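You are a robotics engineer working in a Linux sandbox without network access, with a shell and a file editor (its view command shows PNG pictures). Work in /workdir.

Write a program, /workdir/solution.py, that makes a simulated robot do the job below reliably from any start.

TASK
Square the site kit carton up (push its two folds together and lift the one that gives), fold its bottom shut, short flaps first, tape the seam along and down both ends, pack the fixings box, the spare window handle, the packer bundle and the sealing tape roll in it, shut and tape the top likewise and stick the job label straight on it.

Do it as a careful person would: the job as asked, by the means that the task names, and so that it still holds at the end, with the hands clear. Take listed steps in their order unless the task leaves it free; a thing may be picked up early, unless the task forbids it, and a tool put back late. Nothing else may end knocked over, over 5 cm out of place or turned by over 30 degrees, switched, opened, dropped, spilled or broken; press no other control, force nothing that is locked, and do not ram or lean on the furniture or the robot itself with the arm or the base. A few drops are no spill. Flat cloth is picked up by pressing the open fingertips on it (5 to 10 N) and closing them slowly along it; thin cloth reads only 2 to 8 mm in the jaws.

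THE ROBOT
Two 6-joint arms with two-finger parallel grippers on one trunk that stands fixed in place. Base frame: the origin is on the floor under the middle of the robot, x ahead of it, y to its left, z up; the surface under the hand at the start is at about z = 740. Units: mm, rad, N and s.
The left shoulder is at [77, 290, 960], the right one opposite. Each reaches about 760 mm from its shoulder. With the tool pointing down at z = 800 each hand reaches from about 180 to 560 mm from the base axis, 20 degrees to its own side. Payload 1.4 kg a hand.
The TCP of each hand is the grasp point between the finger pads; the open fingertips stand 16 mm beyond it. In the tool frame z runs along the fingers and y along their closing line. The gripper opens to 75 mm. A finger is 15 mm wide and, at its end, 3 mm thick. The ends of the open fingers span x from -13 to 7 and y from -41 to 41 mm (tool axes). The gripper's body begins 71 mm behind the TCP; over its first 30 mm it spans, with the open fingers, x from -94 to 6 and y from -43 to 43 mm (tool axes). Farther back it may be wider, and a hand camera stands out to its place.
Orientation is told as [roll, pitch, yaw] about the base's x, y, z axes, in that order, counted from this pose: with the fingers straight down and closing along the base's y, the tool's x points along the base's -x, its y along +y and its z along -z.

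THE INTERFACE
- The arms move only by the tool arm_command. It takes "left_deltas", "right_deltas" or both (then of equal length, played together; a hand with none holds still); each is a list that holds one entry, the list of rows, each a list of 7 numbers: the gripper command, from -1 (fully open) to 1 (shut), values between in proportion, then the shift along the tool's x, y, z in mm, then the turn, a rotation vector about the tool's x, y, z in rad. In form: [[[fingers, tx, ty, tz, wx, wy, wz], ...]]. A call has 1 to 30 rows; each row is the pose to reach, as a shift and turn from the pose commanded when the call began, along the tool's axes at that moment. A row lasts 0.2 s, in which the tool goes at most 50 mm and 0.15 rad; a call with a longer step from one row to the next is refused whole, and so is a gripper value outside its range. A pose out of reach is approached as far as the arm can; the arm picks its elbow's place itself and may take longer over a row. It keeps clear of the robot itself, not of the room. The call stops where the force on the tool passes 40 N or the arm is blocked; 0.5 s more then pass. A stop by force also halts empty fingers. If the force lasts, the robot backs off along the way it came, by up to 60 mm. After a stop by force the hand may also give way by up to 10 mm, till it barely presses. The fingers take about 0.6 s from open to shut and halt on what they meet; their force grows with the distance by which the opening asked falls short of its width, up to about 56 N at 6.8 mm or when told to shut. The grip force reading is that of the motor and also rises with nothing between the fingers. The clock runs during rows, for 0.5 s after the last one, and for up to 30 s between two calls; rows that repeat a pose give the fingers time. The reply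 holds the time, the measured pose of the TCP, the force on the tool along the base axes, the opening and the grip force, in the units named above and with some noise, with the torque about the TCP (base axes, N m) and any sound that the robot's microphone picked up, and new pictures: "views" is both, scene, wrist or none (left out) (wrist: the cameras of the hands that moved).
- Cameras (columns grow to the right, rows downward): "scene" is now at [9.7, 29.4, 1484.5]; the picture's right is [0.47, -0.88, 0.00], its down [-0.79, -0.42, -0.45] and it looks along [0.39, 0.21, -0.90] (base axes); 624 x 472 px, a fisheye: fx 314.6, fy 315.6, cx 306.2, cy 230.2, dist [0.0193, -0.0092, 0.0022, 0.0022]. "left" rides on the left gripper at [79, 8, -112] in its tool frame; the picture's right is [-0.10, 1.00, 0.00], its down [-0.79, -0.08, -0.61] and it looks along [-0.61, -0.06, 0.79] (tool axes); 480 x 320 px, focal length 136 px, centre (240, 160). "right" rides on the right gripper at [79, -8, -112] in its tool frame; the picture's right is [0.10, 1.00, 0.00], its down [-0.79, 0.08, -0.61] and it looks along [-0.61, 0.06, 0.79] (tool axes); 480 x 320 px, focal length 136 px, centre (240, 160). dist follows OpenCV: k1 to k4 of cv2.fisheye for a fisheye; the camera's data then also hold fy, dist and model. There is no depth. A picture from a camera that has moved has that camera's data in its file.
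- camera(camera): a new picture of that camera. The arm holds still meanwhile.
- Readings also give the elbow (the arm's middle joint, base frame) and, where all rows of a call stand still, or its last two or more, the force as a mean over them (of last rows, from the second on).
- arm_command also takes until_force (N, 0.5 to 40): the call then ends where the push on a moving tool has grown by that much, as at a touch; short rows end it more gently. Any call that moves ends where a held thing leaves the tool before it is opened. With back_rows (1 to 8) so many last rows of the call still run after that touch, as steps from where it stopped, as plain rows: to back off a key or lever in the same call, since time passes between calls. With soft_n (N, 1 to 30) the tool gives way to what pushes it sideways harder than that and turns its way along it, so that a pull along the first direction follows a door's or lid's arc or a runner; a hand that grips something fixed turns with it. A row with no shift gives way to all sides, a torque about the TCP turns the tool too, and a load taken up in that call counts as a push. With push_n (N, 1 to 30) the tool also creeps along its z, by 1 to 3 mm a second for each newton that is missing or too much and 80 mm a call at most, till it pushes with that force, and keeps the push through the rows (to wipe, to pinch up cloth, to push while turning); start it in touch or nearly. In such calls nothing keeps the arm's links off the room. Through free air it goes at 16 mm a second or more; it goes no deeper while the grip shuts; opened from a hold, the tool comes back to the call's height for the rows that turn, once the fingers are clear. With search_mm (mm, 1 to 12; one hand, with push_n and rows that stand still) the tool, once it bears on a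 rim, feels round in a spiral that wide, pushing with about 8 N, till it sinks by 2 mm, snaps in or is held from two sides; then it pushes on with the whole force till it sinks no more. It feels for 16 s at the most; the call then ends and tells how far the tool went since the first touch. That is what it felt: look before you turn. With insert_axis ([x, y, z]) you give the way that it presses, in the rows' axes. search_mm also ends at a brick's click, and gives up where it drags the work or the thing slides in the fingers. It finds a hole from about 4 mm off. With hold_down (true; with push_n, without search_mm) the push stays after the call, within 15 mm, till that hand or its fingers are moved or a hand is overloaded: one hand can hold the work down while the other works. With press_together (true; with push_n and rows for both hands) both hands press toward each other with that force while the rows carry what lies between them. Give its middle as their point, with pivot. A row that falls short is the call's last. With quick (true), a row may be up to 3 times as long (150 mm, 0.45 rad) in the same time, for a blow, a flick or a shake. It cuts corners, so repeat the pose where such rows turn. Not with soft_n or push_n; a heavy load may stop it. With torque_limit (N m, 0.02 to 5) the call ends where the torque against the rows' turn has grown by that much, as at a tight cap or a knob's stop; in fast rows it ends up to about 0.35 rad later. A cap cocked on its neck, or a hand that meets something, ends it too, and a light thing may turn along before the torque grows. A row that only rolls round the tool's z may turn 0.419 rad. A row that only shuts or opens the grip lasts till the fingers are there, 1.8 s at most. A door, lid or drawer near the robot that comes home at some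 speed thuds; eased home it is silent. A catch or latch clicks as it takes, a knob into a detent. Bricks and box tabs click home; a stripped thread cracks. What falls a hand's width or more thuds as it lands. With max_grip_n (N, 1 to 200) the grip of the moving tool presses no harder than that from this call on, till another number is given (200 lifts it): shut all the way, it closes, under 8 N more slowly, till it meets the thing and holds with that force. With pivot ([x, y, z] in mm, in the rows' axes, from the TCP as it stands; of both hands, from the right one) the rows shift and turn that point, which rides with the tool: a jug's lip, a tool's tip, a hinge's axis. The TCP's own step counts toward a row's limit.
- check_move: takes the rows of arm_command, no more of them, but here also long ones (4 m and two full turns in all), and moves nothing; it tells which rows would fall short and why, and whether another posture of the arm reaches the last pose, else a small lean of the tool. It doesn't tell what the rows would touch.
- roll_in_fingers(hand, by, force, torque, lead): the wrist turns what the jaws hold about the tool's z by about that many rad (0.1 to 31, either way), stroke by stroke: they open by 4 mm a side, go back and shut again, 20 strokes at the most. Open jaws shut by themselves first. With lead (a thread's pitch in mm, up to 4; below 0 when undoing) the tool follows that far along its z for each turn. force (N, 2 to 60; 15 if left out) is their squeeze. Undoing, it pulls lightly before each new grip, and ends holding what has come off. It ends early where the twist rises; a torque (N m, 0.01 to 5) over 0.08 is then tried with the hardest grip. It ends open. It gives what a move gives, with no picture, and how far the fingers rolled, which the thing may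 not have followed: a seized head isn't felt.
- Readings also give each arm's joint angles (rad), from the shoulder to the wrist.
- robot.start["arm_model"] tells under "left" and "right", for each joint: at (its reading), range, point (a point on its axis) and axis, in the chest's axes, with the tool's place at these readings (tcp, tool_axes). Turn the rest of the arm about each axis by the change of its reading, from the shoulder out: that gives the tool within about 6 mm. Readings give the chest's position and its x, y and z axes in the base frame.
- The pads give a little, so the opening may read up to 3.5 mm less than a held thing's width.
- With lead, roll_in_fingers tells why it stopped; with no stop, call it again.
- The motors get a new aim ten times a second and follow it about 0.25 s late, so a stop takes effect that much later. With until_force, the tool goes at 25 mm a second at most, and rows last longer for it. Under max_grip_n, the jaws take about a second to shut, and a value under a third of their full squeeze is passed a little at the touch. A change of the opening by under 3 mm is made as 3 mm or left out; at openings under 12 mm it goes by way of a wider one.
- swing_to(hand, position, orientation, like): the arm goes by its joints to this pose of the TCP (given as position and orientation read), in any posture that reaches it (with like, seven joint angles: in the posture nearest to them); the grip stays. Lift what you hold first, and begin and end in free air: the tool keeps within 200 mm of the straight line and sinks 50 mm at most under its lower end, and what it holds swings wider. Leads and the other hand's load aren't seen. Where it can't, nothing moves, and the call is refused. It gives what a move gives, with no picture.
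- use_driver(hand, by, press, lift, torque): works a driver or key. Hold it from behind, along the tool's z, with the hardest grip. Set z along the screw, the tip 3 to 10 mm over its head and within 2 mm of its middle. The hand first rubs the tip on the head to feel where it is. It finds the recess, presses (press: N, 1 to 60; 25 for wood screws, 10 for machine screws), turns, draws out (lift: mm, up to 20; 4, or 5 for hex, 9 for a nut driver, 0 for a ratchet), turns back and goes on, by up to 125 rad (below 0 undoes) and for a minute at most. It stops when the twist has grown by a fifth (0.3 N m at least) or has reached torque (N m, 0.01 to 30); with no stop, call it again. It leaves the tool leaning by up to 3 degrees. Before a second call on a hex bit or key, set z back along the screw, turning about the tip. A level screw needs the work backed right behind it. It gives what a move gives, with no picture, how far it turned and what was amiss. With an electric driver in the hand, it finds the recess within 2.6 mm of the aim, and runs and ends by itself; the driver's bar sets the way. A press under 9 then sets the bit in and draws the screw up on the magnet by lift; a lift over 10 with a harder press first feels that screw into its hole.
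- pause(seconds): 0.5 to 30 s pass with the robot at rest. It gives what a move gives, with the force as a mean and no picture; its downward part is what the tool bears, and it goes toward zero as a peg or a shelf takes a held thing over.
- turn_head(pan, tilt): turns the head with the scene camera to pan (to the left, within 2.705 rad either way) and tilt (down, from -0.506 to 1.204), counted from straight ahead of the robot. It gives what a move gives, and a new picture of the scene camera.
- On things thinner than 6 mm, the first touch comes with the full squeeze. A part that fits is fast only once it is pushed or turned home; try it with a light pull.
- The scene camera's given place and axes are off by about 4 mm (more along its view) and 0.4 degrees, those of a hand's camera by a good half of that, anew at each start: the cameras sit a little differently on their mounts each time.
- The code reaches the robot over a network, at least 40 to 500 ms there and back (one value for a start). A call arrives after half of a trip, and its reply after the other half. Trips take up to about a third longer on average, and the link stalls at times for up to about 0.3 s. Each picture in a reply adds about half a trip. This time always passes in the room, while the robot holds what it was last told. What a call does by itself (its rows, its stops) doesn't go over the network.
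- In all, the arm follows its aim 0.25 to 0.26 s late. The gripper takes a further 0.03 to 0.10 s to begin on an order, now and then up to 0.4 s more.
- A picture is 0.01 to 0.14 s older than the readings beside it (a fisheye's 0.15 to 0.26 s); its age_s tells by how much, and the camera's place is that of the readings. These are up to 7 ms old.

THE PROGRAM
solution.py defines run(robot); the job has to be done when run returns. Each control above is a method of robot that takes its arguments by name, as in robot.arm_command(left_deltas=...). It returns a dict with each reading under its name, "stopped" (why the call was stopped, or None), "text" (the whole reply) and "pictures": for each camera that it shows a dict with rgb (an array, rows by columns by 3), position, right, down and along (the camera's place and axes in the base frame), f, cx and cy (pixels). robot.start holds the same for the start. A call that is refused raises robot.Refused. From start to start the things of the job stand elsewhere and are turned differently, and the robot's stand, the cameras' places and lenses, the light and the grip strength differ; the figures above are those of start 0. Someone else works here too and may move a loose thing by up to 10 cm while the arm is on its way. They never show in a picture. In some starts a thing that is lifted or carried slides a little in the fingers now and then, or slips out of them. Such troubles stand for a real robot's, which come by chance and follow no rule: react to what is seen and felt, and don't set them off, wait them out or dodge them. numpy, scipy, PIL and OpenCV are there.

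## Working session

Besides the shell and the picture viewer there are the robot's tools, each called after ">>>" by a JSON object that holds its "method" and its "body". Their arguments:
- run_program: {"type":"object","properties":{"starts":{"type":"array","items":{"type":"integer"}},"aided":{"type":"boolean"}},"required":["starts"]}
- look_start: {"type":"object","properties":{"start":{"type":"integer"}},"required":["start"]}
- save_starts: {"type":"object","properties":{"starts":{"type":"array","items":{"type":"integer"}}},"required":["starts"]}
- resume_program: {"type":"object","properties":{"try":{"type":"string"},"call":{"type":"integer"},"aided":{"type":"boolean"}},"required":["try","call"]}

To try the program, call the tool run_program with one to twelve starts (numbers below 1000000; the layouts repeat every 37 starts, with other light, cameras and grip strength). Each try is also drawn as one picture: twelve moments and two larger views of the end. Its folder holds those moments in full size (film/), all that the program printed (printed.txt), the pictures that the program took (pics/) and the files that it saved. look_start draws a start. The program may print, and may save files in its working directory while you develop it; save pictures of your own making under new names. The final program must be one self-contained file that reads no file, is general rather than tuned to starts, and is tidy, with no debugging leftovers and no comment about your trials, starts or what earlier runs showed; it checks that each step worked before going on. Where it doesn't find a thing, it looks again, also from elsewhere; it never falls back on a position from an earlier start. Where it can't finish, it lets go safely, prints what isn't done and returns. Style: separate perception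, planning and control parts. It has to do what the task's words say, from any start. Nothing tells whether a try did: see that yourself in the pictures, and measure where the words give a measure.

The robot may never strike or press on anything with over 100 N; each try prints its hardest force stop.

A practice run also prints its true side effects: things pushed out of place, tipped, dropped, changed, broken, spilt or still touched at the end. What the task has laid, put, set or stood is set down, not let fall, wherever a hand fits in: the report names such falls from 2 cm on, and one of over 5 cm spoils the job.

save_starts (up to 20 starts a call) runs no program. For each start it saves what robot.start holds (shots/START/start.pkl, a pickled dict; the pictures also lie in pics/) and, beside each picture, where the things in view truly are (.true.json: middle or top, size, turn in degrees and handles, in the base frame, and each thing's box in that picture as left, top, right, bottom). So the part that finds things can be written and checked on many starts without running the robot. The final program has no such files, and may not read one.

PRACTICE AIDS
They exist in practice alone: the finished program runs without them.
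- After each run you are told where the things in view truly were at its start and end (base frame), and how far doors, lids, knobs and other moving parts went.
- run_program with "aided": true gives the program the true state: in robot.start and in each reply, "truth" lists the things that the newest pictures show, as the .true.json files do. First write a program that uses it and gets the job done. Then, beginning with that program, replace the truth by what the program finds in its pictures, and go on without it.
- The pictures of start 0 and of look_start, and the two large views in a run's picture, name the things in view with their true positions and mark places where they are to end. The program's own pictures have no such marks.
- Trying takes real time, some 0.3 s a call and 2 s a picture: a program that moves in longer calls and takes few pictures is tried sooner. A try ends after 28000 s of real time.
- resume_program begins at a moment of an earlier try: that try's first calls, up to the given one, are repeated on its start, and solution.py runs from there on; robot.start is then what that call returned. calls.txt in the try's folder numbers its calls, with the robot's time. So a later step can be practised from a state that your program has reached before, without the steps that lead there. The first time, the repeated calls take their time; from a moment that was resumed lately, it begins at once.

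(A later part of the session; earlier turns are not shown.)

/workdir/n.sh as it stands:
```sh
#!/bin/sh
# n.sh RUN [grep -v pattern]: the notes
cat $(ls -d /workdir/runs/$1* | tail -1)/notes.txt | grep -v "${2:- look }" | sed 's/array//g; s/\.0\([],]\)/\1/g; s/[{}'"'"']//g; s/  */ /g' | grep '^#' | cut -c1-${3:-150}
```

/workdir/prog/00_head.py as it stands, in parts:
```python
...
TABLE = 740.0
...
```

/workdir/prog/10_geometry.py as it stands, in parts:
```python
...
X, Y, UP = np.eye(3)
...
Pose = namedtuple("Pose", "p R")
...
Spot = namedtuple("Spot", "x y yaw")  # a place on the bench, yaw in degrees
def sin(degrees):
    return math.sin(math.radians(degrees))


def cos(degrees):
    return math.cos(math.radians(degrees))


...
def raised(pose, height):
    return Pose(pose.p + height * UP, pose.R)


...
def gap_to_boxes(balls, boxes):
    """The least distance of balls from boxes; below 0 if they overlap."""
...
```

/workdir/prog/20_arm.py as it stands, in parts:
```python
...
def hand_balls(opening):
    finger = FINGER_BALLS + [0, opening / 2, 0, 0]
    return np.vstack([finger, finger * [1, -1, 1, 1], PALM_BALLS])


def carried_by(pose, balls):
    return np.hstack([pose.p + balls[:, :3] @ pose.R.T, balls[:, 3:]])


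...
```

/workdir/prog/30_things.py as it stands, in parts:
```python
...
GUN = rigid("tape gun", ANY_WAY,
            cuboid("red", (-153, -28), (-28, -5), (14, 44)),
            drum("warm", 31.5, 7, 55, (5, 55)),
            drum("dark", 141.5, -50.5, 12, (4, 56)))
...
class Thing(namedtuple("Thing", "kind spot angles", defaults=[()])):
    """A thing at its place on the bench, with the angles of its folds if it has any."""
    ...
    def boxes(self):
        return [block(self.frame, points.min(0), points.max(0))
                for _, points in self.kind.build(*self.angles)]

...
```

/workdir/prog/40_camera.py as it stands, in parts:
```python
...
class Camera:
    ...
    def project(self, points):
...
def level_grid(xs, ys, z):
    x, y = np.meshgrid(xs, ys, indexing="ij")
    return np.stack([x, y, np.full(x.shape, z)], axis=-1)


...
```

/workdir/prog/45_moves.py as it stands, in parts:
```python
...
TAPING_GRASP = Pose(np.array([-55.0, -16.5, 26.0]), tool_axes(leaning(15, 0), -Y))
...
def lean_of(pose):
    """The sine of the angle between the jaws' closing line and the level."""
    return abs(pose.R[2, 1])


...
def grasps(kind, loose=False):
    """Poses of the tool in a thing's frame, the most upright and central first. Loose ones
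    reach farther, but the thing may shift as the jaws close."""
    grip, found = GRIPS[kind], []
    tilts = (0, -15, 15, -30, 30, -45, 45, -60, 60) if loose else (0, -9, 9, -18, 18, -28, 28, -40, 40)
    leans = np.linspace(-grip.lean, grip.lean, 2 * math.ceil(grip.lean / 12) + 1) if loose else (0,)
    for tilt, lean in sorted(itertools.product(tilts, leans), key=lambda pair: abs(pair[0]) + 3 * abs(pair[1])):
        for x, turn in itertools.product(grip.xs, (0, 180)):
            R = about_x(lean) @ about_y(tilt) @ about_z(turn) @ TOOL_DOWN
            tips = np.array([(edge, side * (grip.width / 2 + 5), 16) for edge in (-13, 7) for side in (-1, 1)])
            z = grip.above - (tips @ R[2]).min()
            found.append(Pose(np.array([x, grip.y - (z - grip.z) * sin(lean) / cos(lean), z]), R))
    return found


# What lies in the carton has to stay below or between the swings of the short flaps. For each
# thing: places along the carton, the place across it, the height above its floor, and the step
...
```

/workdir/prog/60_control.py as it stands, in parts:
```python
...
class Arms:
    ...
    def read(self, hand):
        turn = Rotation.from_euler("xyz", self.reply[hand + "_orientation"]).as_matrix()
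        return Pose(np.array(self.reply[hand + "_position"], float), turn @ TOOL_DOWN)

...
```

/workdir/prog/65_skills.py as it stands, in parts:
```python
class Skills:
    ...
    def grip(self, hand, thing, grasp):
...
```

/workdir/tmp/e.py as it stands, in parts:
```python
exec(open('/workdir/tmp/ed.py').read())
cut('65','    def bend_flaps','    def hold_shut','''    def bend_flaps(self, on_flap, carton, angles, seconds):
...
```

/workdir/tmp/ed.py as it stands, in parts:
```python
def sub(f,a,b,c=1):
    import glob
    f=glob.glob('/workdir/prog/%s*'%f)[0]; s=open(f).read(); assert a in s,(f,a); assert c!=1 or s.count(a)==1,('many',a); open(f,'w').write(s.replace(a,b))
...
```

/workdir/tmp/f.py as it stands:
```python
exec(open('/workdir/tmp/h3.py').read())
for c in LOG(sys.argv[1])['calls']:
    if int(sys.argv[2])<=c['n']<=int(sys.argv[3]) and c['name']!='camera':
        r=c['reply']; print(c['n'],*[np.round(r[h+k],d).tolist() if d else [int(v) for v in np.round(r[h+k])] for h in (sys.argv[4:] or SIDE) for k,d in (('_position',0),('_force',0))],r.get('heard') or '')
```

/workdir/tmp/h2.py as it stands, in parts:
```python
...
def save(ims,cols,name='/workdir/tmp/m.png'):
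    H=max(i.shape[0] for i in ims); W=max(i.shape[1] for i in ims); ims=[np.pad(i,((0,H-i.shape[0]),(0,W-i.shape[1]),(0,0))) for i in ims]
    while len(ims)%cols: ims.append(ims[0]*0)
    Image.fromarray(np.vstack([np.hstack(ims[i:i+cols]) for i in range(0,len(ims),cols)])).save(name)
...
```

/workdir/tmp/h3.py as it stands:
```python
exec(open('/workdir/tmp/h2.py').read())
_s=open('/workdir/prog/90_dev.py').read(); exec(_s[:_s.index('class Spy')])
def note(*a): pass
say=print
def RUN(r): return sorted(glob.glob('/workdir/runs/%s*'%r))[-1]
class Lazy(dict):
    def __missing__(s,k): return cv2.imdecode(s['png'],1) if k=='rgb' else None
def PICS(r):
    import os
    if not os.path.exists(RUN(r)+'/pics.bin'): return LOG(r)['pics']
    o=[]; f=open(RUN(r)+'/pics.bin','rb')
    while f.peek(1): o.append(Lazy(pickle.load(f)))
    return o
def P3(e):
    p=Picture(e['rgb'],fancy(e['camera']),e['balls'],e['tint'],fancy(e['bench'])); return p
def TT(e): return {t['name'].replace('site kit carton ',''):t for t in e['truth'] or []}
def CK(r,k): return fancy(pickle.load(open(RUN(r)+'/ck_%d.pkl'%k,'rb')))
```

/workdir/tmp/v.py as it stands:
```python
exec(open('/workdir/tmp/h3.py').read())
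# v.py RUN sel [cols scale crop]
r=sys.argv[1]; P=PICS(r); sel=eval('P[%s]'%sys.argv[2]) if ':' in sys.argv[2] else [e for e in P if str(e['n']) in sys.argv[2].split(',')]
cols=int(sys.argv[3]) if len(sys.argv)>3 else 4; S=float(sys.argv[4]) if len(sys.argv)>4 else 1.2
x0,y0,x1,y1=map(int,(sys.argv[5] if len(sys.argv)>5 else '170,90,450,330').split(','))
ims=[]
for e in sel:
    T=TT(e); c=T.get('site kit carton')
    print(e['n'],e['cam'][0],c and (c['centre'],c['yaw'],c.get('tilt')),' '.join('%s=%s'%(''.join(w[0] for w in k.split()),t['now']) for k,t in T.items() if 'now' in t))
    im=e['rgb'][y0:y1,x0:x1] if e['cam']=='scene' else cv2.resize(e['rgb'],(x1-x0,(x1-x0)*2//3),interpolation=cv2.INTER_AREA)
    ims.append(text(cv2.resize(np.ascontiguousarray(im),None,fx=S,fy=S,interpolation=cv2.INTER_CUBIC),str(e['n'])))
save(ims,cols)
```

View /workdir/tmp/m.png

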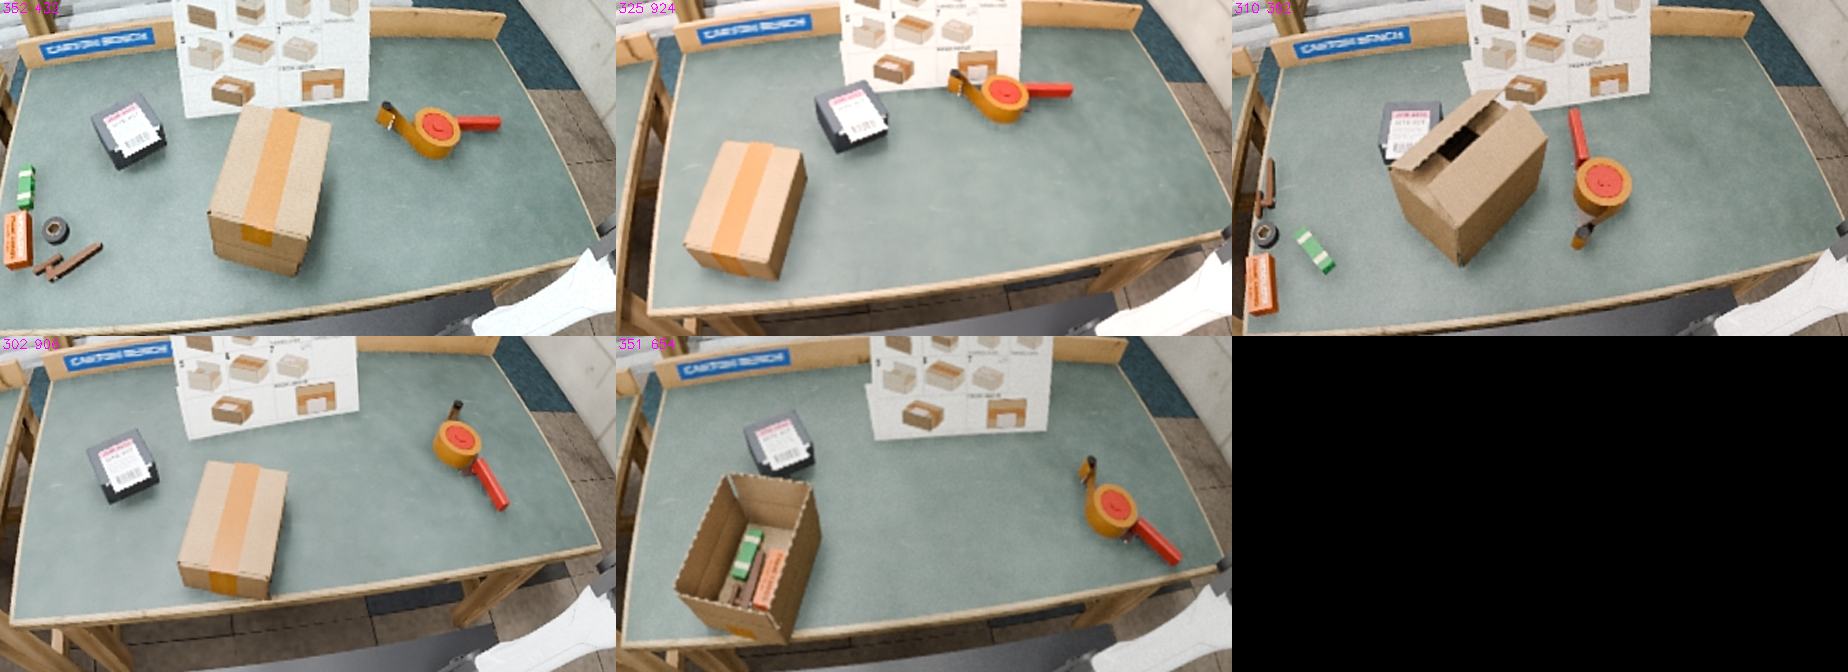

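```bash
cd /workdir && sed -n 1,151p prog/50_plan.py | grep -v '^$'
```

```text
# --------------------------------------------------------------------------------------
# Planning: free ways, places and grasps
# --------------------------------------------------------------------------------------
def boxes_of(things):
    return [box for thing in things for box in thing.boxes()]
def bench_top(leeway=0.0):
    return [block(BASE, (190, -1200, TABLE - 200), (1200, 1200, TABLE - leeway))]
def clearance(hand, q, on_tool, boxes, other_arm=None):
    balls = arm_balls(hand, q, on_tool)
    gaps = [gap_to_boxes(balls, boxes), gap_to_body(hand, balls)]
    if other_arm is not None:
        gaps.append(gap_between_balls(balls, other_arm))
    return min(gaps)
def route(hand, start, goal, on_tool, boxes, other_arm, margin=30.0):
    """Joint angles to pass through on a free way from start to goal, or None."""
    def room(q):
        return clearance(hand, q, on_tool, boxes, other_arm)
    ends = [(q, room(q) - 3) for q in (start, goal)]
    def free(a, b):
        count = int(np.abs(b - a).max() / 0.05) + 2
        for t in sorted(np.linspace(0, 1, count), key=lambda t: abs(t - 0.5)):
            q = a + (b - a) * t
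            if room(q) < min(margin, *(gap + 40 * np.abs(q - end).max() for end, gap in ends)):
                return False
        return True
    def drawn_back(q, up, back):
        p, R = forward(hand, q)
        return np.clip(inverse(hand, Pose(p + up * UP - back * R[:, 2], R)), *(LIMITS + (0.05, -0.05)).T)
    if free(start, goal):
        return [goal]
    trees = [[[end]] for end in (start, goal)]
    for tree, end in zip(trees, (start, goal)):
        for up, back in ((50, 0), (0, 50), (120, 0), (60, 80), (200, 40)):
            if free(end, drawn_back(end, up, back)):
                tree.append([end, drawn_back(end, up, back)])
    for out, home in itertools.product(*trees):
        if free(out[-1], home[-1]):
            return out[1:] + home[::-1]
    chance = np.random.default_rng(0)
    for n in range(500):
        grown, other = trees[n % 2], trees[1 - n % 2]
        q = start + (goal - start) * chance.random() + chance.normal(size=6) * (0.25 + n / 800)
        way = min(grown, key=lambda way: np.linalg.norm(way[-1] - q))
        if joint_margin(q) > 0.05 and free(way[-1], q):
            grown.append(way + [q])
            for back in sorted(other, key=lambda way: np.linalg.norm(way[-1] - q))[:3]:
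                if free(q, back[-1]):
                    out, home = (grown[-1], back) if n % 2 == 0 else (back, grown[-1])
                    return out[1:] + home[::-1]
    return None
def viewpoints(hand):
    """Poses above the bench, in postures like those of the work, for calibrating a hand."""
    s = SIDE[hand]
    return [Pose(np.array([x, y * s, z]), about_z(yaw * s) @ about_y(-pitch) @ about_x(-lean * s)
                 @ TOOL_DOWN @ about_z(roll * s))
            for x, y, z, yaw, pitch, lean, roll in ((370, 330, 930, -70, 0, 0, 0),
                                                    (330, 150, 940, -10, -10, 0, 0),
                                                    (420, 60, 930, 10, 10, 45, -15),
                                                    (500, 130, 920, -20, 40, 0, -80),
                                                    (470, 200, 920, -10, 35, 0, 85))]
SHUT_HAND = hand_balls(0.0)
def merit(paths, boxes=(), on_tool=SHUT_HAND, room=25.0):
    """1 or more if the hands can follow their paths with ease, 0 or less if they can't."""
    postures, ease = [], math.inf
    for hand, path in paths.items():
        for aim in path:
            postures.append((hand, inverse(hand, aim.pose)))
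            ease = min(ease, joint_margin(postures[-1][1]) / 0.15)
            if ease <= 0:
                return ease
    return min(ease, *(clearance(hand, q, on_tool, boxes) / room for hand, q in postures))
def choose(options, merits, enough=1.0):
    """The first option whose merits are all enough, else the one whose worst merit is best."""
    best = Choice(0.0, None)
    for option in options:
        worst = math.inf
        for value in merits(option):
            worst = min(worst, value)
            if worst <= best.merit:
                break
        if worst > best.merit:
            best = Choice(worst, option)
        if best.merit >= enough:
            break
    return best
def first_good(choices, enough):
    return choose(choices, lambda choice: [choice.merit], enough).option or Choice(0.0, None)
def arms_apart(left, right):
    return min(gap_between_balls(*(arm_balls(hand, inverse(hand, aim.pose), SHUT_HAND)
                                   for hand, aim in zip(SIDE, aims))) for aims in zip(left, right))
def joined(*parts):
    return {hand: [aim for paths in parts for aim in paths.get(hand, ())] for hand in SIDE}
def carried(thing, grasp):
    """The balls of a thing as they ride on a tool that holds it."""
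    return carried_by(seen_from(grasp, BASE), thing.moved(Spot(0, 0, 0)).balls() - (0, 0, TABLE, 0))
def squaring_paths(flat):
    def aim(hand, angle):
        return opening_up(hand, flat.frame, FLAT_FOLDS[hand] - 15 * SIDE[hand] * X * (angle == 0), angle)
    return both(aim, (0, 30, 60, 100, 120, 143))
def hold_path(hand, hold):
    return ([swinging(hand, hold, share) for share in (0.7, 0, 0.5, 1, 0.3)]
            + [beside(hand, hold), beside(hand, hold, True)])
def fit_hold(hold, boxes):
    """The hold with the pitch that suits each hand best."""
    def merits(hand):
        return lambda pitch: [merit({hand: hold_path(hand, hold._replace(pitches={hand: pitch}))},
                                    boxes, room=15)]
    pitches = {}
    for hand in SIDE:
        tried = (45, 30, 60, 15, 75) if hold.sweep else (65, 50, 80, 35, 95, 20, 110)
        pitches[hand] = choose(tried, merits(hand))
        if pitches[hand].option is None:
            return Choice(0.0, None)
    return Choice(min(choice.merit for choice in pitches.values()),
                  hold._replace(pitches={hand: choice.option for hand, choice in pitches.items()}))
```

```bash
cd /workdir && sed -n 203,362p prog/50_plan.py | grep -v '^$'; sed -n 408,536p prog/50_plan.py | grep -v '^$'
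```

```text
ACROSS, ASLANT = Spot(410, -20, -90), Spot(400, -20, -60)  # for the first flaps, and on the way there
ALONG = Spot(435, -40, -19)  # for the other flaps and for the tape
OVER_FLAPS = TABLE + TO_SHUT_FACE + TO_FLAP_EDGES + 20
def grip_paths(hand, frame, grasp, height):
    pose = compose(frame, grasp)
    return {hand: [Aim(pose), Aim(above(pose, height))]}
def packing_merits(carton):
    for kind in CONTENTS:
        hand, walls = hand_balls(GRIPS[kind].width + 6), open_walls(carton)
        yield choose(itertools.product(grasps(kind), berths(carton, kind)), lambda way: [
            merit(grip_paths("left", way[1], way[0], OVER_FLAPS - way[1].p[2]), walls, hand, 7)]).merit
def finger_room(thing):
    grip = GRIPS[thing.kind]
    middle, half = np.array([grip.xs[0], grip.y, 0.0]), np.array([30, grip.width / 2 + 24, 1])
    return block(thing.frame, middle - half, middle + half)
def alike(thing):
    """The thing, turned in each way that it looks the same."""
    step = {ROUND: 20, EITHER_END: 180}.get(thing.kind.yaws, 360)
    return [thing.moved(thing.spot._replace(yaw=thing.spot.yaw + turn)) for turn in range(0, 360, step)]
class Planner:
    """Chooses places, holds and grasps among the things as they were last seen."""
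    def __init__(self, bench, things):
        self.bench, self.things = bench, things
        self.front, self.left = bench.spot.x - BENCH_DEPTH / 2, bench.spot.y + BENCH_WIDTH / 2
    def obstacles(self, *but):
        return boxes_of(thing for name, thing in self.things.items() if name not in but)
    def around(self, *but):
        return self.obstacles(*but) + bench_top(8)
    def grid(self, xs, ys, yaws, first):
        spots = [Spot(*spot) for spot in itertools.product(xs, ys, yaws)]
        return sorted(spots, key=lambda spot: apart(spot, first) + 2 * abs(spot.yaw - first.yaw))
    def standing_room(self, thing, room=30.0, inside=95.0):
        """Merit of a place: well within the bench's edge and clear of the other things."""
        own = thing.boxes()
        gaps = [gap_on_bench(a, b) for a in own for b in self.obstacles(thing.kind.name)
                if apart(a.centre, b.centre) < math.hypot(*a.half[:2]) + math.hypot(*b.half[:2]) + 2 * room]
        if thing.kind in CONTENTS:
            footing = 1 - overhang(self.bench, np.vstack([corners(box) for box in own])).max() / 10
        else:
            footing = ramp(-overhang(self.bench, np.mean([box.centre for box in own], axis=0)), 40, inside)
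        return min(footing, min(gaps, default=2 * room) / room)
    def transfer(self, thing, targets, options, walls=None, hands=tuple(SIDE)):
        """How to take a thing, with one of some grasps, to one of some frames."""
        around = self.around(thing.kind.name)
        there = walls + self.around(thing.kind.name, "carton") if walls else around
        best, narrow = Choice(0.0, None), hand_balls(GRIPS[thing.kind].width + 6)
        for grasp, hand in itertools.product(options, hands):
            wide = hand_balls(jaws_for(thing.kind, grasp) - 2)
            pick = choose(alike(thing), lambda turned: [
                merit(grip_paths(hand, turned.frame, grasp, HOVER), around, wide, 8)])
            if pick.merit > best.merit:
                place = choose(targets, lambda target: [merit(grip_paths(
                    hand, target, grasp, OVER_FLAPS - target.p[2] if walls else 45), there, narrow, 7)])
                if min(pick.merit, place.merit) > best.merit:
                    best = Choice(min(pick.merit, place.merit),
                                  Transfer(hand, pick.option, grasp, place.option))
            if best.merit >= 0.85:
                break
        return best
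    def parking(self, thing, spots, suits=lambda parked: True, count=60):
        """A transfer to one of the first few spots that are free and that suit."""
        def free(parked):
            return (self.standing_room(parked, 14) >= 1 and all(
                gap_on_bench(finger_room(a), box) > 0 for other in others
                for a, b in ((parked, other), (other, parked)) if a.kind in GRIPS for box in b.boxes()))
        others = [other for other in self.things.values() if other.kind is not thing.kind]
        frames = (parked.frame for parked in map(thing.moved, spots) if free(parked) and suits(parked))
        return self.transfer(thing, list(itertools.islice(frames, count)), grasps(thing.kind, True))
    def facing_left_arm(self, xs, ys, turn=0.0):
        return [Spot(x, y, bearing((x, y, 0) - shoulder("left")) / 2 + turn) for y in ys for x in xs]
    def store(self, thing):
        """Spots to the left of where the carton is worked on, from the bench's corner outwards.
        The roll, which might roll off, is rather kept away from the edges."""
        def order(spot):
            near_edge = max(overhang(self.bench, pose_of(spot).p) + 75, 0)
            return 0.6 * spot.x - spot.y + 4 * near_edge * (thing.kind is ROLL)
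        spots = self.facing_left_arm(range(int(self.front) + 30, 590, 14),
                                     range(min(int(self.left) - 16, 400), 150, -7))
        return sorted((spot for spot in spots if not self.in_the_way(thing.moved(spot), 6)), key=order)
    def in_the_way(self, thing, margin=0.0):
        nearest = min(solid.points[:, 1].min() for solid in thing.solids())
        return nearest < np.clip(self.left - 190, 130, 215) + margin
    def askew(self, thing):
        """How far the handle is turned from the only way round that it can be packed."""
        wanted, = self.facing_left_arm(thing.spot[:1], thing.spot[1:2])
        return wrap(thing.spot.yaw - wanted.yaw) if thing.kind is HANDLE else 0.0
    def clearing(self):
        """The next transfer or drag that makes room for the work, or None if there is none."""
        def away(thing):
            return apart(thing.spot, shoulder("left"))
        def ways():
            for thing in strays:
                yield self.parking(thing, self.store(thing), count=120)
            for thing in (thing for thing in strays if away(thing) > 500 or abs(self.askew(thing)) > 85):
                spots = self.facing_left_arm(range(int(self.front) + 30, 480, 20), range(140, -41, -20),
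                                             np.clip(self.askew(thing), -70, 70))
                yield self.parking(thing, spots, count=150)
                for aside in (40, 20, 0, -20, 60, -40) if away(thing) > 450 else ():
                    yield self.drag(thing, Spot(thing.spot.x - 110, thing.spot.y + aside, thing.spot.yaw))
        items = [self.things[kind.name] for kind in CONTENTS]
        strays = [thing for thing in items
                  if self.in_the_way(thing) or away(thing) > 570 or abs(self.askew(thing)) > 65]
        return first_good(ways(), 0.5).option
    def into_carton(self, thing):
        carton = self.things["carton"]
        return self.transfer(thing, berths(carton, thing.kind), grasps(thing.kind), open_walls(carton), ("left",))
    def packing(self, kind):
        """The transfer of a thing into the carton, or else to where it can be taken better."""
        thing = self.things[kind.name]
        best = self.into_carton(thing)
        if best.merit < 0.35:
            spots = self.facing_left_arm(range(int(self.front) + 30, 500, 30),
                                         range(min(int(self.left) - 25, 400), -120, -20))
            nearer = self.parking(thing, spots, lambda parked: self.into_carton(parked).merit > best.merit + 0.2, 4)
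            best = nearer if nearer.option else best
        return best.option_or("no way is found to pack the " + kind.name)
    def to_hand(self, gun):
        return merit(grip_paths("right", gun.frame, TAPING_GRASP, HOVER), self.around(GUN.name), hand_balls(47), 10)
    def gun_to_hand(self):
        """A transfer that lays the gun so that it can be taken for taping, even if it lands a little off."""
        def suits(gun):
            return all(self.to_hand(gun.moved(Spot(*np.add(gun.spot, off)))) >= 1
                       for off in ((0, 0, 0), (16, -20, 0), (8, -8, 6), (8, -8, -6)))
        spots = [Spot(x, y, bearing((x, y, 0) - shoulder("right")) + turn)
                 for x in range(int(self.front) + 50, 520, 25) for y in range(-700, -359, 25)
                 for turn in (75, 90, 105)]
        spots.sort(key=lambda spot: apart(spot, self.things[GUN.name].spot) + spot.y)
        return self.parking(self.things[GUN.name], spots, suits, 25)
        xs = [x for x in (355, 365, *range(380, 520, 20)) if x >= self.front + 55][:6]
        yaws = [lying.spot.yaw + wrap(yaw - lying.spot.yaw) for yaw in (-70, -80, -90, -100, -110)]
        spots = self.grid(xs, range(-225, 1, 25), yaws, lying.spot)
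        with contextlib.suppress(Trouble):
            return self.spot_for(lying, merits, spots)
        return choose(spots, lambda stop: [self.drag(lying, stop).merit]).option_or("no place suits the carton")
    def drag(self, thing, spot):
        """Which hands press where, and how pitched, to slide a thing to a spot."""
        def path(press):
            return [pressing_on(press, way[k], up) for k, up in ((0, 40), (0, 0), (2, 0), (4, 0), (4, 40))]
        def pressing(places):
            found = [choose((Press(hand, place, pitch, roll * SIDE[hand]) for pitch in (10, 22, 34, 45, 55, 62)
                             for roll in (1, -1)), lambda press: [merit({hand: path(press)}, boxes, room=12)])
                     for hand, place in places.items()]
            worst = min(choice.merit for choice in found)
            if worst > 0 and len(found) == 2:
                worst = min(worst, (arms_apart(*(path(choice.option) for choice in found)) - 25) / 10)
            return Choice(worst, Drag([choice.option for choice in found], thing, spot))
        boxes = self.obstacles(thing.kind.name)
        way = [between(thing.spot, spot, share) for share in np.linspace(0, 1, 5)]
        free = min(self.standing_room(thing.moved(step), 10) for step in way[1:])
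        if free < min(self.standing_room(thing, 10), 0.5) - 0.1:
            return Choice(0.0, None)
        return first_good(map(pressing, press_places(thing, spot)), 1.0)
    def passage(self, carton, hold, since=0.0):
        """Merit of the room that the carton has on its way, or of what it gains if it starts with little."""
        first, *later = (carton_on_its_way(carton, hold, share) for share in np.linspace(since, 0.8, 11))
        balls = np.vstack([self.things[kind.name].balls() for kind in (FEEDER, GUN, *CONTENTS)
                           if kind.name in self.things])
        return (gap_to_boxes(balls, later) - min(gap_to_boxes(balls, [first]) - 14, 0)) / 20
    def shift(self, carton, hold_for, landings, merits=lambda landed: ()):
        """The best of some ways for the carton to land, with the hold that takes it there."""
        def all_merits(landed):
            yield self.standing_room(landed)
            yield self.passage(carton, hold_for(carton, landed.spot))
            yield fit_hold(hold_for(carton, landed.spot), boxes).merit
            yield from merits(landed)
        boxes = self.around("carton")
        best = choose(landings, all_merits)
        return best._replace(option=best.option and Shift(
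            fit_hold(hold_for(carton, best.option.spot), boxes).option, best.option))
    def stand_up(self, lying):
        """Stands the carton where its first flaps can be folded, or else on the way there."""
        def landing(wanted, merits):
            def all_merits(landed):
                yield from merits(landed)
                yield self.by_flap(lying, landed).merit
            spots = self.carton_spots((wanted.yaw, wanted.yaw + 10), wanted)[:120]
            return choose((Thing(UPSIDE_DOWN, spot, OPEN) for spot in spots), all_merits)
        ways = (ACROSS, self.short_flap_merits), (ASLANT, lambda landed: [self.standing_room(landed)])
        best = first_good(itertools.starmap(landing, ways), 0.8)
        return self.by_flap(lying, best.option_or("no place is found to stand the carton"))
    def by_flap(self, carton, landed):
        ease, hold = fit_flap_hold(carton, landed.spot, self.obstacles("carton"))
        room = self.passage(carton, hold, 0.4 * (carton.kind is LYING)) if hold else 0.0
        return Choice(min(ease, room), Shift(hold, landed)) if room > 0 else Choice(0.0, None)
    def carry(self, carton, spot):
        """The first of one or two shifts that take the standing carton to a spot."""
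        def straight(start):
            return self.shift(start, carrying, [start.moved(spot)])
        if carton.kind is UPSIDE_DOWN and max(carton.angles[2:]) < 15:
            best = self.by_flap(carton, carton.moved(spot))
            if best.merit >= 0.5:
                return best
        best = straight(carton)
        if best.merit < 0.5 and carton.kind is UPSIDE_DOWN and min(carton.angles) > 75:
            best = max(best, self.shift(carton, functools.partial(carrying, lift=FEEDER_HEIGHT + 40),
                                        [carton.moved(spot)]), key=lambda choice: choice.merit)
        halfway = between(carton.spot, spot, 0.5)
        by_ends = carton.spot.yaw < -50 and carton.kind is not ON_END
        if best.merit < 0.5:
            stops = self.carton_spots((-38, -46, -54) if by_ends else (halfway.yaw, -3), halfway)[:160]
            best = max(best, self.shift(carton, functools.partial(carrying, by_ends=by_ends),
                                        map(carton.moved, stops), lambda stop: [straight(stop).merit]),
                       key=lambda choice: choice.merit)
        return best
    def short_flap_merits(self, carton):
        yield self.standing_room(carton, inside=68.0)
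        yield merit(short_flap_paths(carton), self.around("carton"))
    def crease(self, carton, side):
        def merits(crease):
            ways = (0, 55), (0, 0), (CREASED, 0), (CREASE_REST, 55)
            yield merit({crease.hand: [creasing(crease, carton, *way) for way in ways]}, self.around("carton"))
        hands = ("right", "left")[::side]
        return choose((Crease(hand, side, turn) for turn in (20, 35, 50) for hand in hands), merits)
    def folding_spot(self, carton):
        def merits(there):
            yield from self.short_flap_merits(there)
            if there is not carton and carton.kind is UPSIDE_DOWN:
                yield self.by_flap(carton, there).merit
        if carton.kind is UPRIGHT:
            return self.spot_for(carton, merits, self.carton_spots((-14, -19, -24), ALONG))
        return self.spot_for(carton, merits, self.carton_spots((-80, -90, -98), ACROSS))
    def taping_spot(self, carton):
        gun = np.vstack([carried(Thing(GUN, carton.spot), TAPING_GRASP), hand_balls(GRIPS[GUN].width)])
        def merits(carton):
            yield self.standing_room(carton, inside=80.0)
            yield merit(long_flap_paths(carton), self.around("carton"))
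            yield from (self.crease(carton, side).merit for side in uncreased(carton))
            yield merit(taping_paths(carton), self.around("carton", GUN.name), gun, 18)
        return self.spot_for(carton, merits, self.carton_spots((-14, -19, -24, -30), ALONG))
    def packing_spot(self, carton):
        def merits(carton):
            yield self.standing_room(carton, 40, 62.0)
            yield from packing_merits(carton)
        return self.spot_for(carton, merits, self.carton_spots((-20,), carton.spot))
```

```bash
cd /workdir && ./n.sh 082_start352 'tape \[\|bend\|follow' 230 | awk -F'[# ]' '$2>=428 && $2<=436 || $2>=738 && $2<=766' | grep -v 'find cart' | cut -c1-60,150-260 | head -30; python3 tmp/f.py 082_start352 741 753 right; python3 tmp/v.py 082_start352 743,744,745,746,757,758,759,760 2 1.5 0,0,480,320
```

```text
#428 TROUBLE stopped in row 30 (right hand): the held thing 
#432 find tape gun 0 [ 488.5 -447.6 81.3] [] 1.00 0.02 109 0
#432 find tape gun 130 [ 548.8 -521.3 88.1] [] 0.7692724 0.7
#432 look [(leaf, [761, -155, 6]), (cart, [404, -99, -21]),  6]), (seal, [411, 323, 2]), (tape, [549, -521, 88])]
#433 taped 1.00 1.00 [90. 90. 90. 89.9]
#433 == 6 tape the bottom cpu 3.67 clock 957.60
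#434 look [(leaf, [761, -155, 6]), (cart, [405, -99, -21]),  5]), (seal, [411, 323, 2]), (tape, [549, -521, 88])]
#434 shift 2.44 [450 -80 -12] (0, left: 65, right: 65)
#740 look [(leaf, [761, -155, 6]), (cart, [429, -99, -23]), 
#741 taped 0.19 0.00 [88. 88. 53. 52.]
#742 find tape gun 0 [ 548.8 -521.2 88. ] [] 1.00 0.74 100 0
#742 look [(leaf, [761, -155, 6]), (cart, [428, -99, -23]), 
#746 confirm tape gun right [ 9.2 -2.2 -1. ] 0.92 62
#751 TROUBLE the fingers land on the tape gun
#756 look [(leaf, [761, -155, 6]), (cart, [428, -99, -23]), 
#757 taped 0.19 0.00 [88. 88. 53.1 50.5]
#758 find tape gun 0 [ 539.9 -509.1 95.1] [] 1.00 0.73 101 0
#758 look [(leaf, [761, -155, 6]), (cart, [428, -99, -23]), 
#760 confirm tape gun right [7.5 3.1 1.1] 0.92 111
743 [131, -568, 1015] [0, 1, 0] 
744 [452, -651, 887] [-6, 4, -1] 
745 [559, -588, 837] [0, 1, 0] 
747 [541, -584, 807] [0, 1, 8] 
748 [541, -585, 806] [-1, 1, 10] 
749 [542, -586, 806] [2, 2, 10] 
750 [542, -586, 806] [-4, 4, 13] 
751 [544, -586, 805] [-5, 3, 18] 
752 [546, -585, 810] [2, -1, 2] 
753 [512, -554, 816] [2, -1, 2] 
746 r None 
757 s None 
758 s None 
760 r None 
```

View /workdir/tmp/m.png

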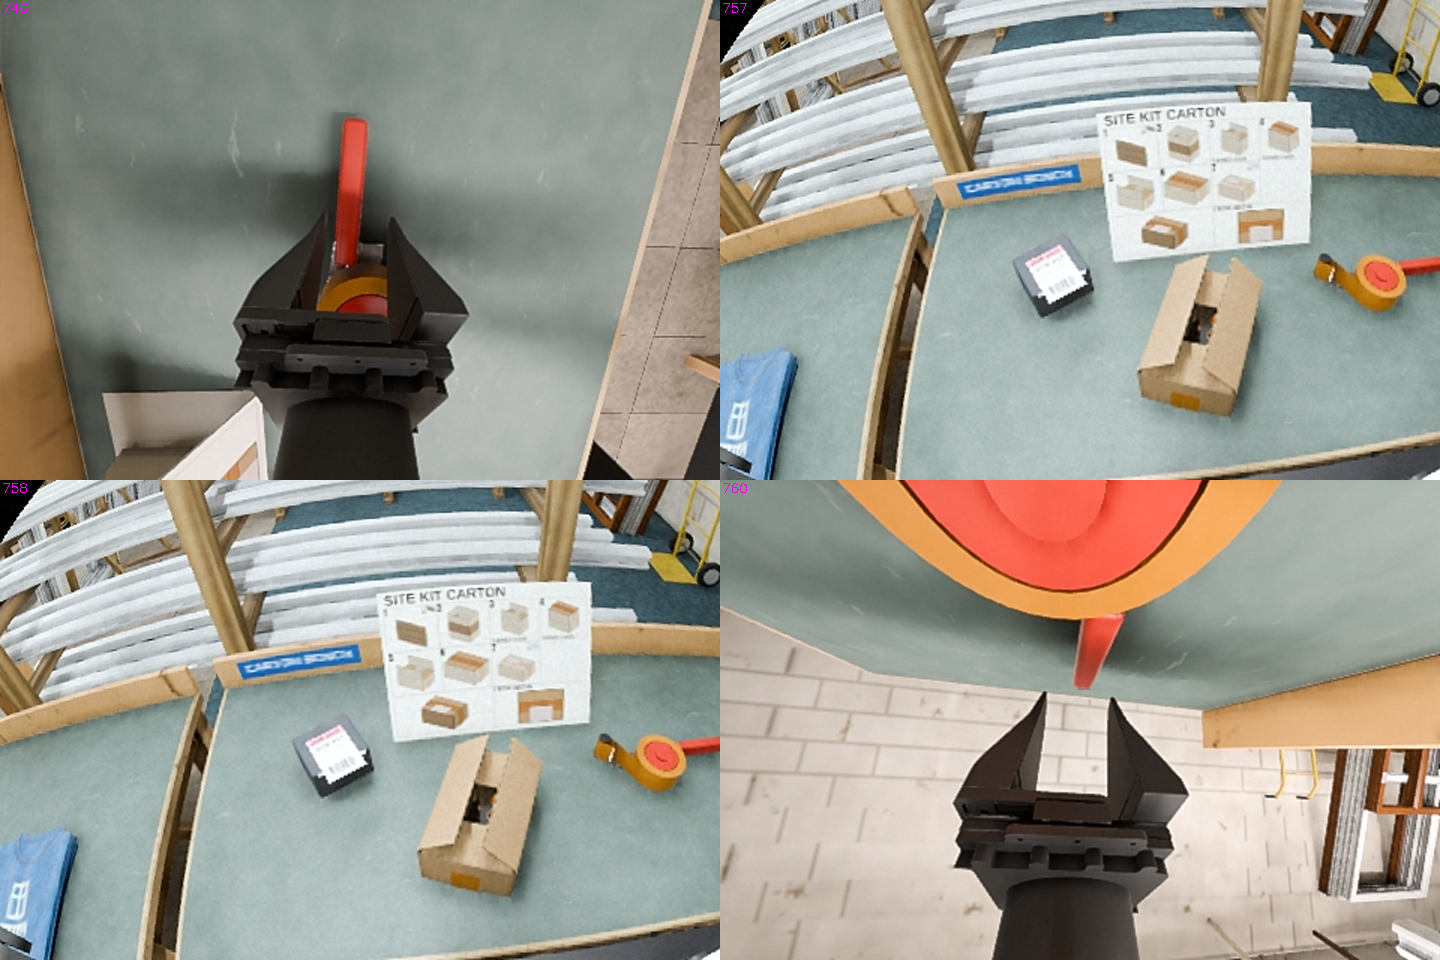

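```bash
cd /workdir && grep -n "def hand_balls" -B8 -A16 prog/20_arm.py; sed -n 236,240p prog/45_moves.py; sed -n 268,272p prog/45_moves.py; grep -n "TAPING_GRASP\|^ROLLER" prog/45_moves.py; sed -n 312,316p prog/45_moves.py; sed -n 1,40p tmp/pl.py; grep -n "def gap_to_boxes" -A10 prog/10_geometry.py; cat tmp/ed.py
```

```text
116-                         (-22, 5, -22, 12), (-6, 5, -23, 11), (-42, 8, -38, 15), (-10, 8, -42, 15),
117-                         (-70, 8, -56, 14)], float)
118-PALM_BALLS = np.array([(x, y, -80, 22) for x in (-16, -44, -72) for y in (-21, 21)]
119-                      + [(-44, 0, z, 31) for z in (-115, -140, -165)]
120-                      + [(x, 0, -113 - x / 12, 7) for x in range(0, 70, 11)] + [(90, 0, -120, 16)],
121-                      float)
122-
123-
124:def hand_balls(opening):
125-    finger = FINGER_BALLS + [0, opening / 2, 0, 0]
126-    return np.vstack([finger, finger * [1, -1, 1, 1], PALM_BALLS])
127-
128-
129-def carried_by(pose, balls):
130-    return np.hstack([pose.p + balls[:, :3] @ pose.R.T, balls[:, 3:]])
131-
132-
133-def arm_balls(hand, q, on_tool):
134-    """Balls that fill the arm, after those that ride on its tool."""
135-    pose, (_, root, elbow, flexor, wrist, _), axes = chain(hand, q)
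136-    back, link = SIDE[hand] * axes[4], unit(wrist - flexor)
137-    offset = cross(unit(flexor - elbow), axes[1])
138-    balls = [(*wrist + back * d - link * e, r)
139-             for d, e, r in ((35, 0, 32), (60, 0, 31), (60, 35, 28), (35, 60, 30), (0, 74, 40))]
140-    balls += [(*elbow + (flexor - elbow) * t + offset * 30 * (1 - t), r)
# Picking things up. For each: its width, where it may be gripped along it, the middle of its
# section there, how far the fingertips stay above its base, how far the jaws may lean, the hardest
# grip that it takes, and its weight.

Grip = namedtuple("Grip", "width xs y z above lean force weight")
@functools.cache
def grasps(kind, loose=False):
    """Poses of the tool in a thing's frame, the most upright and central first. Loose ones
    reach farther, but the thing may shift as the jaws close."""
    grip, found = GRIPS[kind], []
220:ROLLER, ROLLER_RADIUS = np.array([141.5, -50.5, 29.0]), 12.0
221:TAPING_GRASP = Pose(np.array([-55.0, -16.5, 26.0]), tool_axes(leaning(15, 0), -Y))
228:    tool = compose(Pose(np.array(place, float) - gun @ ROLLER, gun), TAPING_GRASP)

def press_places(thing, spot):
    """Where hands may press on a thing: both on the lying carton, so that it can be turned."""
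    if thing.kind is not LYING:
        grip, top = GRIPS[thing.kind], max(points[:, 2].max() for _, points in thing.kind.build())
exec(open('/workdir/tmp/h4.py').read())
def f(s): return '%3.0f,%4.0f,%3.0f'%tuple(s)
import os; SHORT=os.environ.get('SHORT')
LAST=[1]; _sf=Planner.spot_for
def sf(self,thing,merits,spots):
    r=_sf(self,thing,merits,spots); LAST[0]=min(merits(thing if r==thing.spot else thing.moved(r))); return r
Planner.spot_for=sf
def go(n):
    L=LAY[n]; T=dict(L['things']); P=Planner(L['bench'],T); o='%2d fr%3.0f F %s'%(n,P.front,f(T['carton'].spot)); t0=time.process_time(); tm=[]; ims=[]
    def tk():
        nonlocal t0; t=time.process_time(); tm.append(t-t0); t0=t
    def carry(c,pick):
        nonlocal o
        for k in range(3):
            s=pick(c)
            if s==c.spot:
                if LAST[0]<0.6: o+=' !!%.1f'%LAST[0]
                return c
            m,sh=P.carry(c,s); o+=' >%s%s(%.1f)'%('F' if sh and isinstance(sh.hold,FlapHold) else 'H' if sh and sh.hold.lift>50 else '',f(sh.landed.spot) if sh else f(s),m)
            if not sh: raise Trouble('carry')
            c=sh.landed
        raise Trouble('loop')
    try:
        def do(tr):
            nonlocal o
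            if isinstance(tr,Drag): o+=' DRAG'+tr.presses[0].hand[0]; T[tr.thing.kind.name]=tr.thing.moved(tr.spot); return
            k=tr.thing.kind; o+=' %s%s'%(k.name[0],'R' if tr.hand=='right' and k is not GUN else '')+'(%.0f/%.0f)'%(math.degrees(math.acos(-tr.grasp.R[2,2])),abs(math.degrees(math.asin(tr.grasp.R[2,1]))))
            if tr.target.p[2]>TABLE+1: del T[k.name]
            else: T[k.name]=Thing(k,Spot(*tr.target.p[:2],bearing(tr.target.R[:,0])))
        for k in range(10):
            tr=P.clearing()
            if not tr: break
            do(tr)
        o+=''.join(' LEFT '+k.name for k in CONTENTS if P.in_the_way(T[k.name])); tk(); ims.append(top(T.values(),L['bench'],str(n),6.0))
        if SHORT=='2': return o,ims
        c=T['carton']
        for j in range(4):
            s=P.squaring_spot(c)
            if s==c.spot: break
            d=P.drag(c,s); o+=' drag %s(%.1f)'%(f(s),d.merit); c=c.moved(s)
137:def gap_to_boxes(balls, boxes):
138-    """The least distance of balls from boxes; below 0 if they overlap."""
139-    if not len(boxes) or not len(balls):
140-        return math.inf
141-    centres, axes, halves = (np.array(part) for part in zip(*boxes))
142-    out = np.abs((balls[None, :, :3] - centres[:, None]) @ axes) - halves[:, None]
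143-    distance = np.linalg.norm(np.maximum(out, 0), axis=2) + np.minimum(out.max(axis=2), 0)
144-    return float((distance - balls[:, 3]).min())
145-
146-
147-def gap_between_balls(a, b):
def sub(f,a,b,c=1):
    import glob
    f=glob.glob('/workdir/prog/%s*'%f)[0]; s=open(f).read(); assert a in s,(f,a); assert c!=1 or s.count(a)==1,('many',a); open(f,'w').write(s.replace(a,b))
def cut(f,a,b,new=''):
    import glob
    f=glob.glob('/workdir/prog/%s*'%f)[0]; s=open(f).read(); i=s.index(a); j=s.index(b,i+1) if b else len(s); open(f,'w').write(s[:i]+new+s[j:])
```

```bash
cd /workdir && python3 - <<'E'
exec(open('/workdir/tmp/h3.py').read())
g=Thing(GUN,Spot(0,0,0)); roll=[b._replace(centre=b.centre-TABLE*UP) for b in g.boxes()[1:]]
for gr in grasps(GUN,True):
    if abs(lean_of(gr))<0.01 or abs(lean_of(gr)-0.707)<0.01 and gr.R[1,2]>0:
        print('lean %.1f'%lean_of(gr),'dir',gr.R[:,2].round(2),'x',gr.R[:,0].round(1),'gap %.0f'%gap_to_boxes(carried_by(gr,hand_balls(45)),roll))
print(gap_to_boxes(carried_by(TAPING_GRASP,hand_balls(45)),roll),TAPING_GRASP)
E
```

```text
lean 0.0 dir [ 0.  0. -1.] x [-1.  0.  0.] gap -6
lean 0.0 dir [ 0.  0. -1.] x [ 1. -0.  0.] gap 32
lean 0.0 dir [ 0.3  0.  -1. ] x [-1.   0.  -0.3] gap 6
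lean 0.0 dir [ 0.3  0.  -1. ] x [ 1.  -0.   0.3] gap 32
lean 0.0 dir [-0.3  0.  -1. ] x [-1.   0.   0.3] gap -15
lean 0.0 dir [-0.3  0.  -1. ] x [ 1.  -0.  -0.3] gap 25
lean 0.0 dir [ 0.5  0.  -0.9] x [-0.9  0.  -0.5] gap 19
lean 0.0 dir [ 0.5  0.  -0.9] x [ 0.9 -0.   0.5] gap 31
lean 0.0 dir [-0.5  0.  -0.9] x [-0.9  0.   0.5] gap -28
lean 0.0 dir [-0.5  0.  -0.9] x [ 0.9 -0.  -0.5] gap 15
lean 0.0 dir [ 0.7  0.  -0.7] x [-0.7  0.  -0.7] gap 24
lean 0.0 dir [ 0.7  0.  -0.7] x [ 0.7 -0.   0.7] gap 28
lean 0.0 dir [-0.7  0.  -0.7] x [-0.7  0.   0.7] gap -41
lean 0.0 dir [-0.7  0.  -0.7] x [ 0.7 -0.  -0.7] gap -16
lean 0.0 dir [ 0.9  0.  -0.5] x [-0.5  0.  -0.9] gap 22
lean 0.0 dir [ 0.9  0.  -0.5] x [ 0.5 -0.   0.9] gap 25
lean 0.0 dir [-0.9  0.  -0.5] x [-0.5  0.   0.9] gap -46
lean 0.0 dir [-0.9  0.  -0.5] x [ 0.5 -0.  -0.9] gap -26
lean 0.7 dir [ 0.   0.7 -0.7] x [-1.  0.  0.] gap 6
lean 0.7 dir [ 0.   0.7 -0.7] x [ 1. -0. -0.] gap 32
lean 0.7 dir [ 0.3  0.7 -0.7] x [-1.   0.2 -0.2] gap 14
lean 0.7 dir [ 0.3  0.7 -0.7] x [ 1.  -0.2  0.2] gap 32
lean 0.7 dir [-0.3  0.7 -0.7] x [-1.  -0.2  0.2] gap 0
lean 0.7 dir [-0.3  0.7 -0.7] x [ 1.   0.2 -0.2] gap 29
lean 0.7 dir [ 0.5  0.6 -0.6] x [-0.9  0.4 -0.4] gap 22
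lean 0.7 dir [ 0.5  0.6 -0.6] x [ 0.9 -0.4  0.4] gap 31
lean 0.7 dir [-0.5  0.6 -0.6] x [-0.9 -0.4  0.4] gap -9
lean 0.7 dir [-0.5  0.6 -0.6] x [ 0.9  0.4 -0.4] gap 10
lean 0.7 dir [ 0.7  0.5 -0.5] x [-0.7  0.5 -0.5] gap 24
lean 0.7 dir [ 0.7  0.5 -0.5] x [ 0.7 -0.5  0.5] gap 28
lean 0.7 dir [-0.7  0.5 -0.5] x [-0.7 -0.5  0.5] gap -27
lean 0.7 dir [-0.7  0.5 -0.5] x [ 0.7  0.5 -0.5] gap -16
lean 0.7 dir [ 0.9  0.3 -0.3] x [-0.5  0.6 -0.6] gap 22
lean 0.7 dir [ 0.9  0.3 -0.3] x [ 0.5 -0.6  0.6] gap 25
lean 0.7 dir [-0.9  0.3 -0.3] x [-0.5 -0.6  0.6] gap -43
lean 0.7 dir [-0.9  0.3 -0.3] x [ 0.5  0.6 -0.6] gap -22
25.01643608350588 Pose(p=array([-55. , -16.5,  26. ]), R=array([[ 1. , -0. ,  0.3],
       [ 0. , -1. ,  0. ],
       [ 0.3,  0. , -1. ]]))
```

```bash
cd /workdir && python3 - <<'E'
exec(open('/workdir/tmp/ed.py').read())
sub('45','''            found.append(Pose(np.array([x, grip.y - (z - grip.z) * sin(lean) / cos(lean), z]), R))
    return found
''','''            found.append(Pose(np.array([x, grip.y - (z - grip.z) * sin(lean) / cos(lean), z]), R))
    other_parts = Thing(kind, Spot(0, 0, 0)).boxes()[1:] if kind is GUN else []
    return [grasp for grasp in found
            if gap_to_boxes(carried_by(raised(grasp, TABLE), hand_balls(45.0)), other_parts) > -7]
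''')
E
grep -n "def raised" -A3 prog/*.py | head; cat > tmp/g1.py <<'E'
exec(open('/workdir/tmp/h4.py').read())
e=[e for e in PICS('082_start357') if e['n']==352][0]; p=P3(e); ck=CK('082_start357',5); T=ck['things'] if 'things' in ck else None
print(ck.keys())
for px in ((350,160),(300,150),(283,148),(330,152)):
    c=p.camera
    g=level_grid(np.arange(400,900,4.),np.arange(-400,300,4.),TABLE+40); q=c.project(g); i=np.unravel_index(np.linalg.norm(q-px,axis=2).argmin(),q.shape[:2]); print(px,g[i])
save([cv2.resize(np.ascontiguousarray(e['rgb'][120:200,220:380]),None,fx=6,fy=6,interpolation=cv2.INTER_CUBIC),cv2.resize(cv2.imread(RUN('082_start354')+'/film/'+sorted(__import__('os').listdir(RUN('082_start354')+'/film'))[-1])[...,::-1],(640,480))],1)
E
python3 tmp/g1.py
```

```text
prog/10_geometry.py:98:def raised(pose, height):
prog/10_geometry.py-99-    return Pose(pose.p + height * UP, pose.R)
prog/10_geometry.py-100-
prog/10_geometry.py-101-
dict_keys(['job', 'A', 'E', 'n', 'T', 'at'])
(350, 160) [ 640. -212.  780.]
(300, 150) [700. -68. 780.]
(283, 148) [716. -16. 780.]
(330, 152) [ 680. -160.  780.]
```

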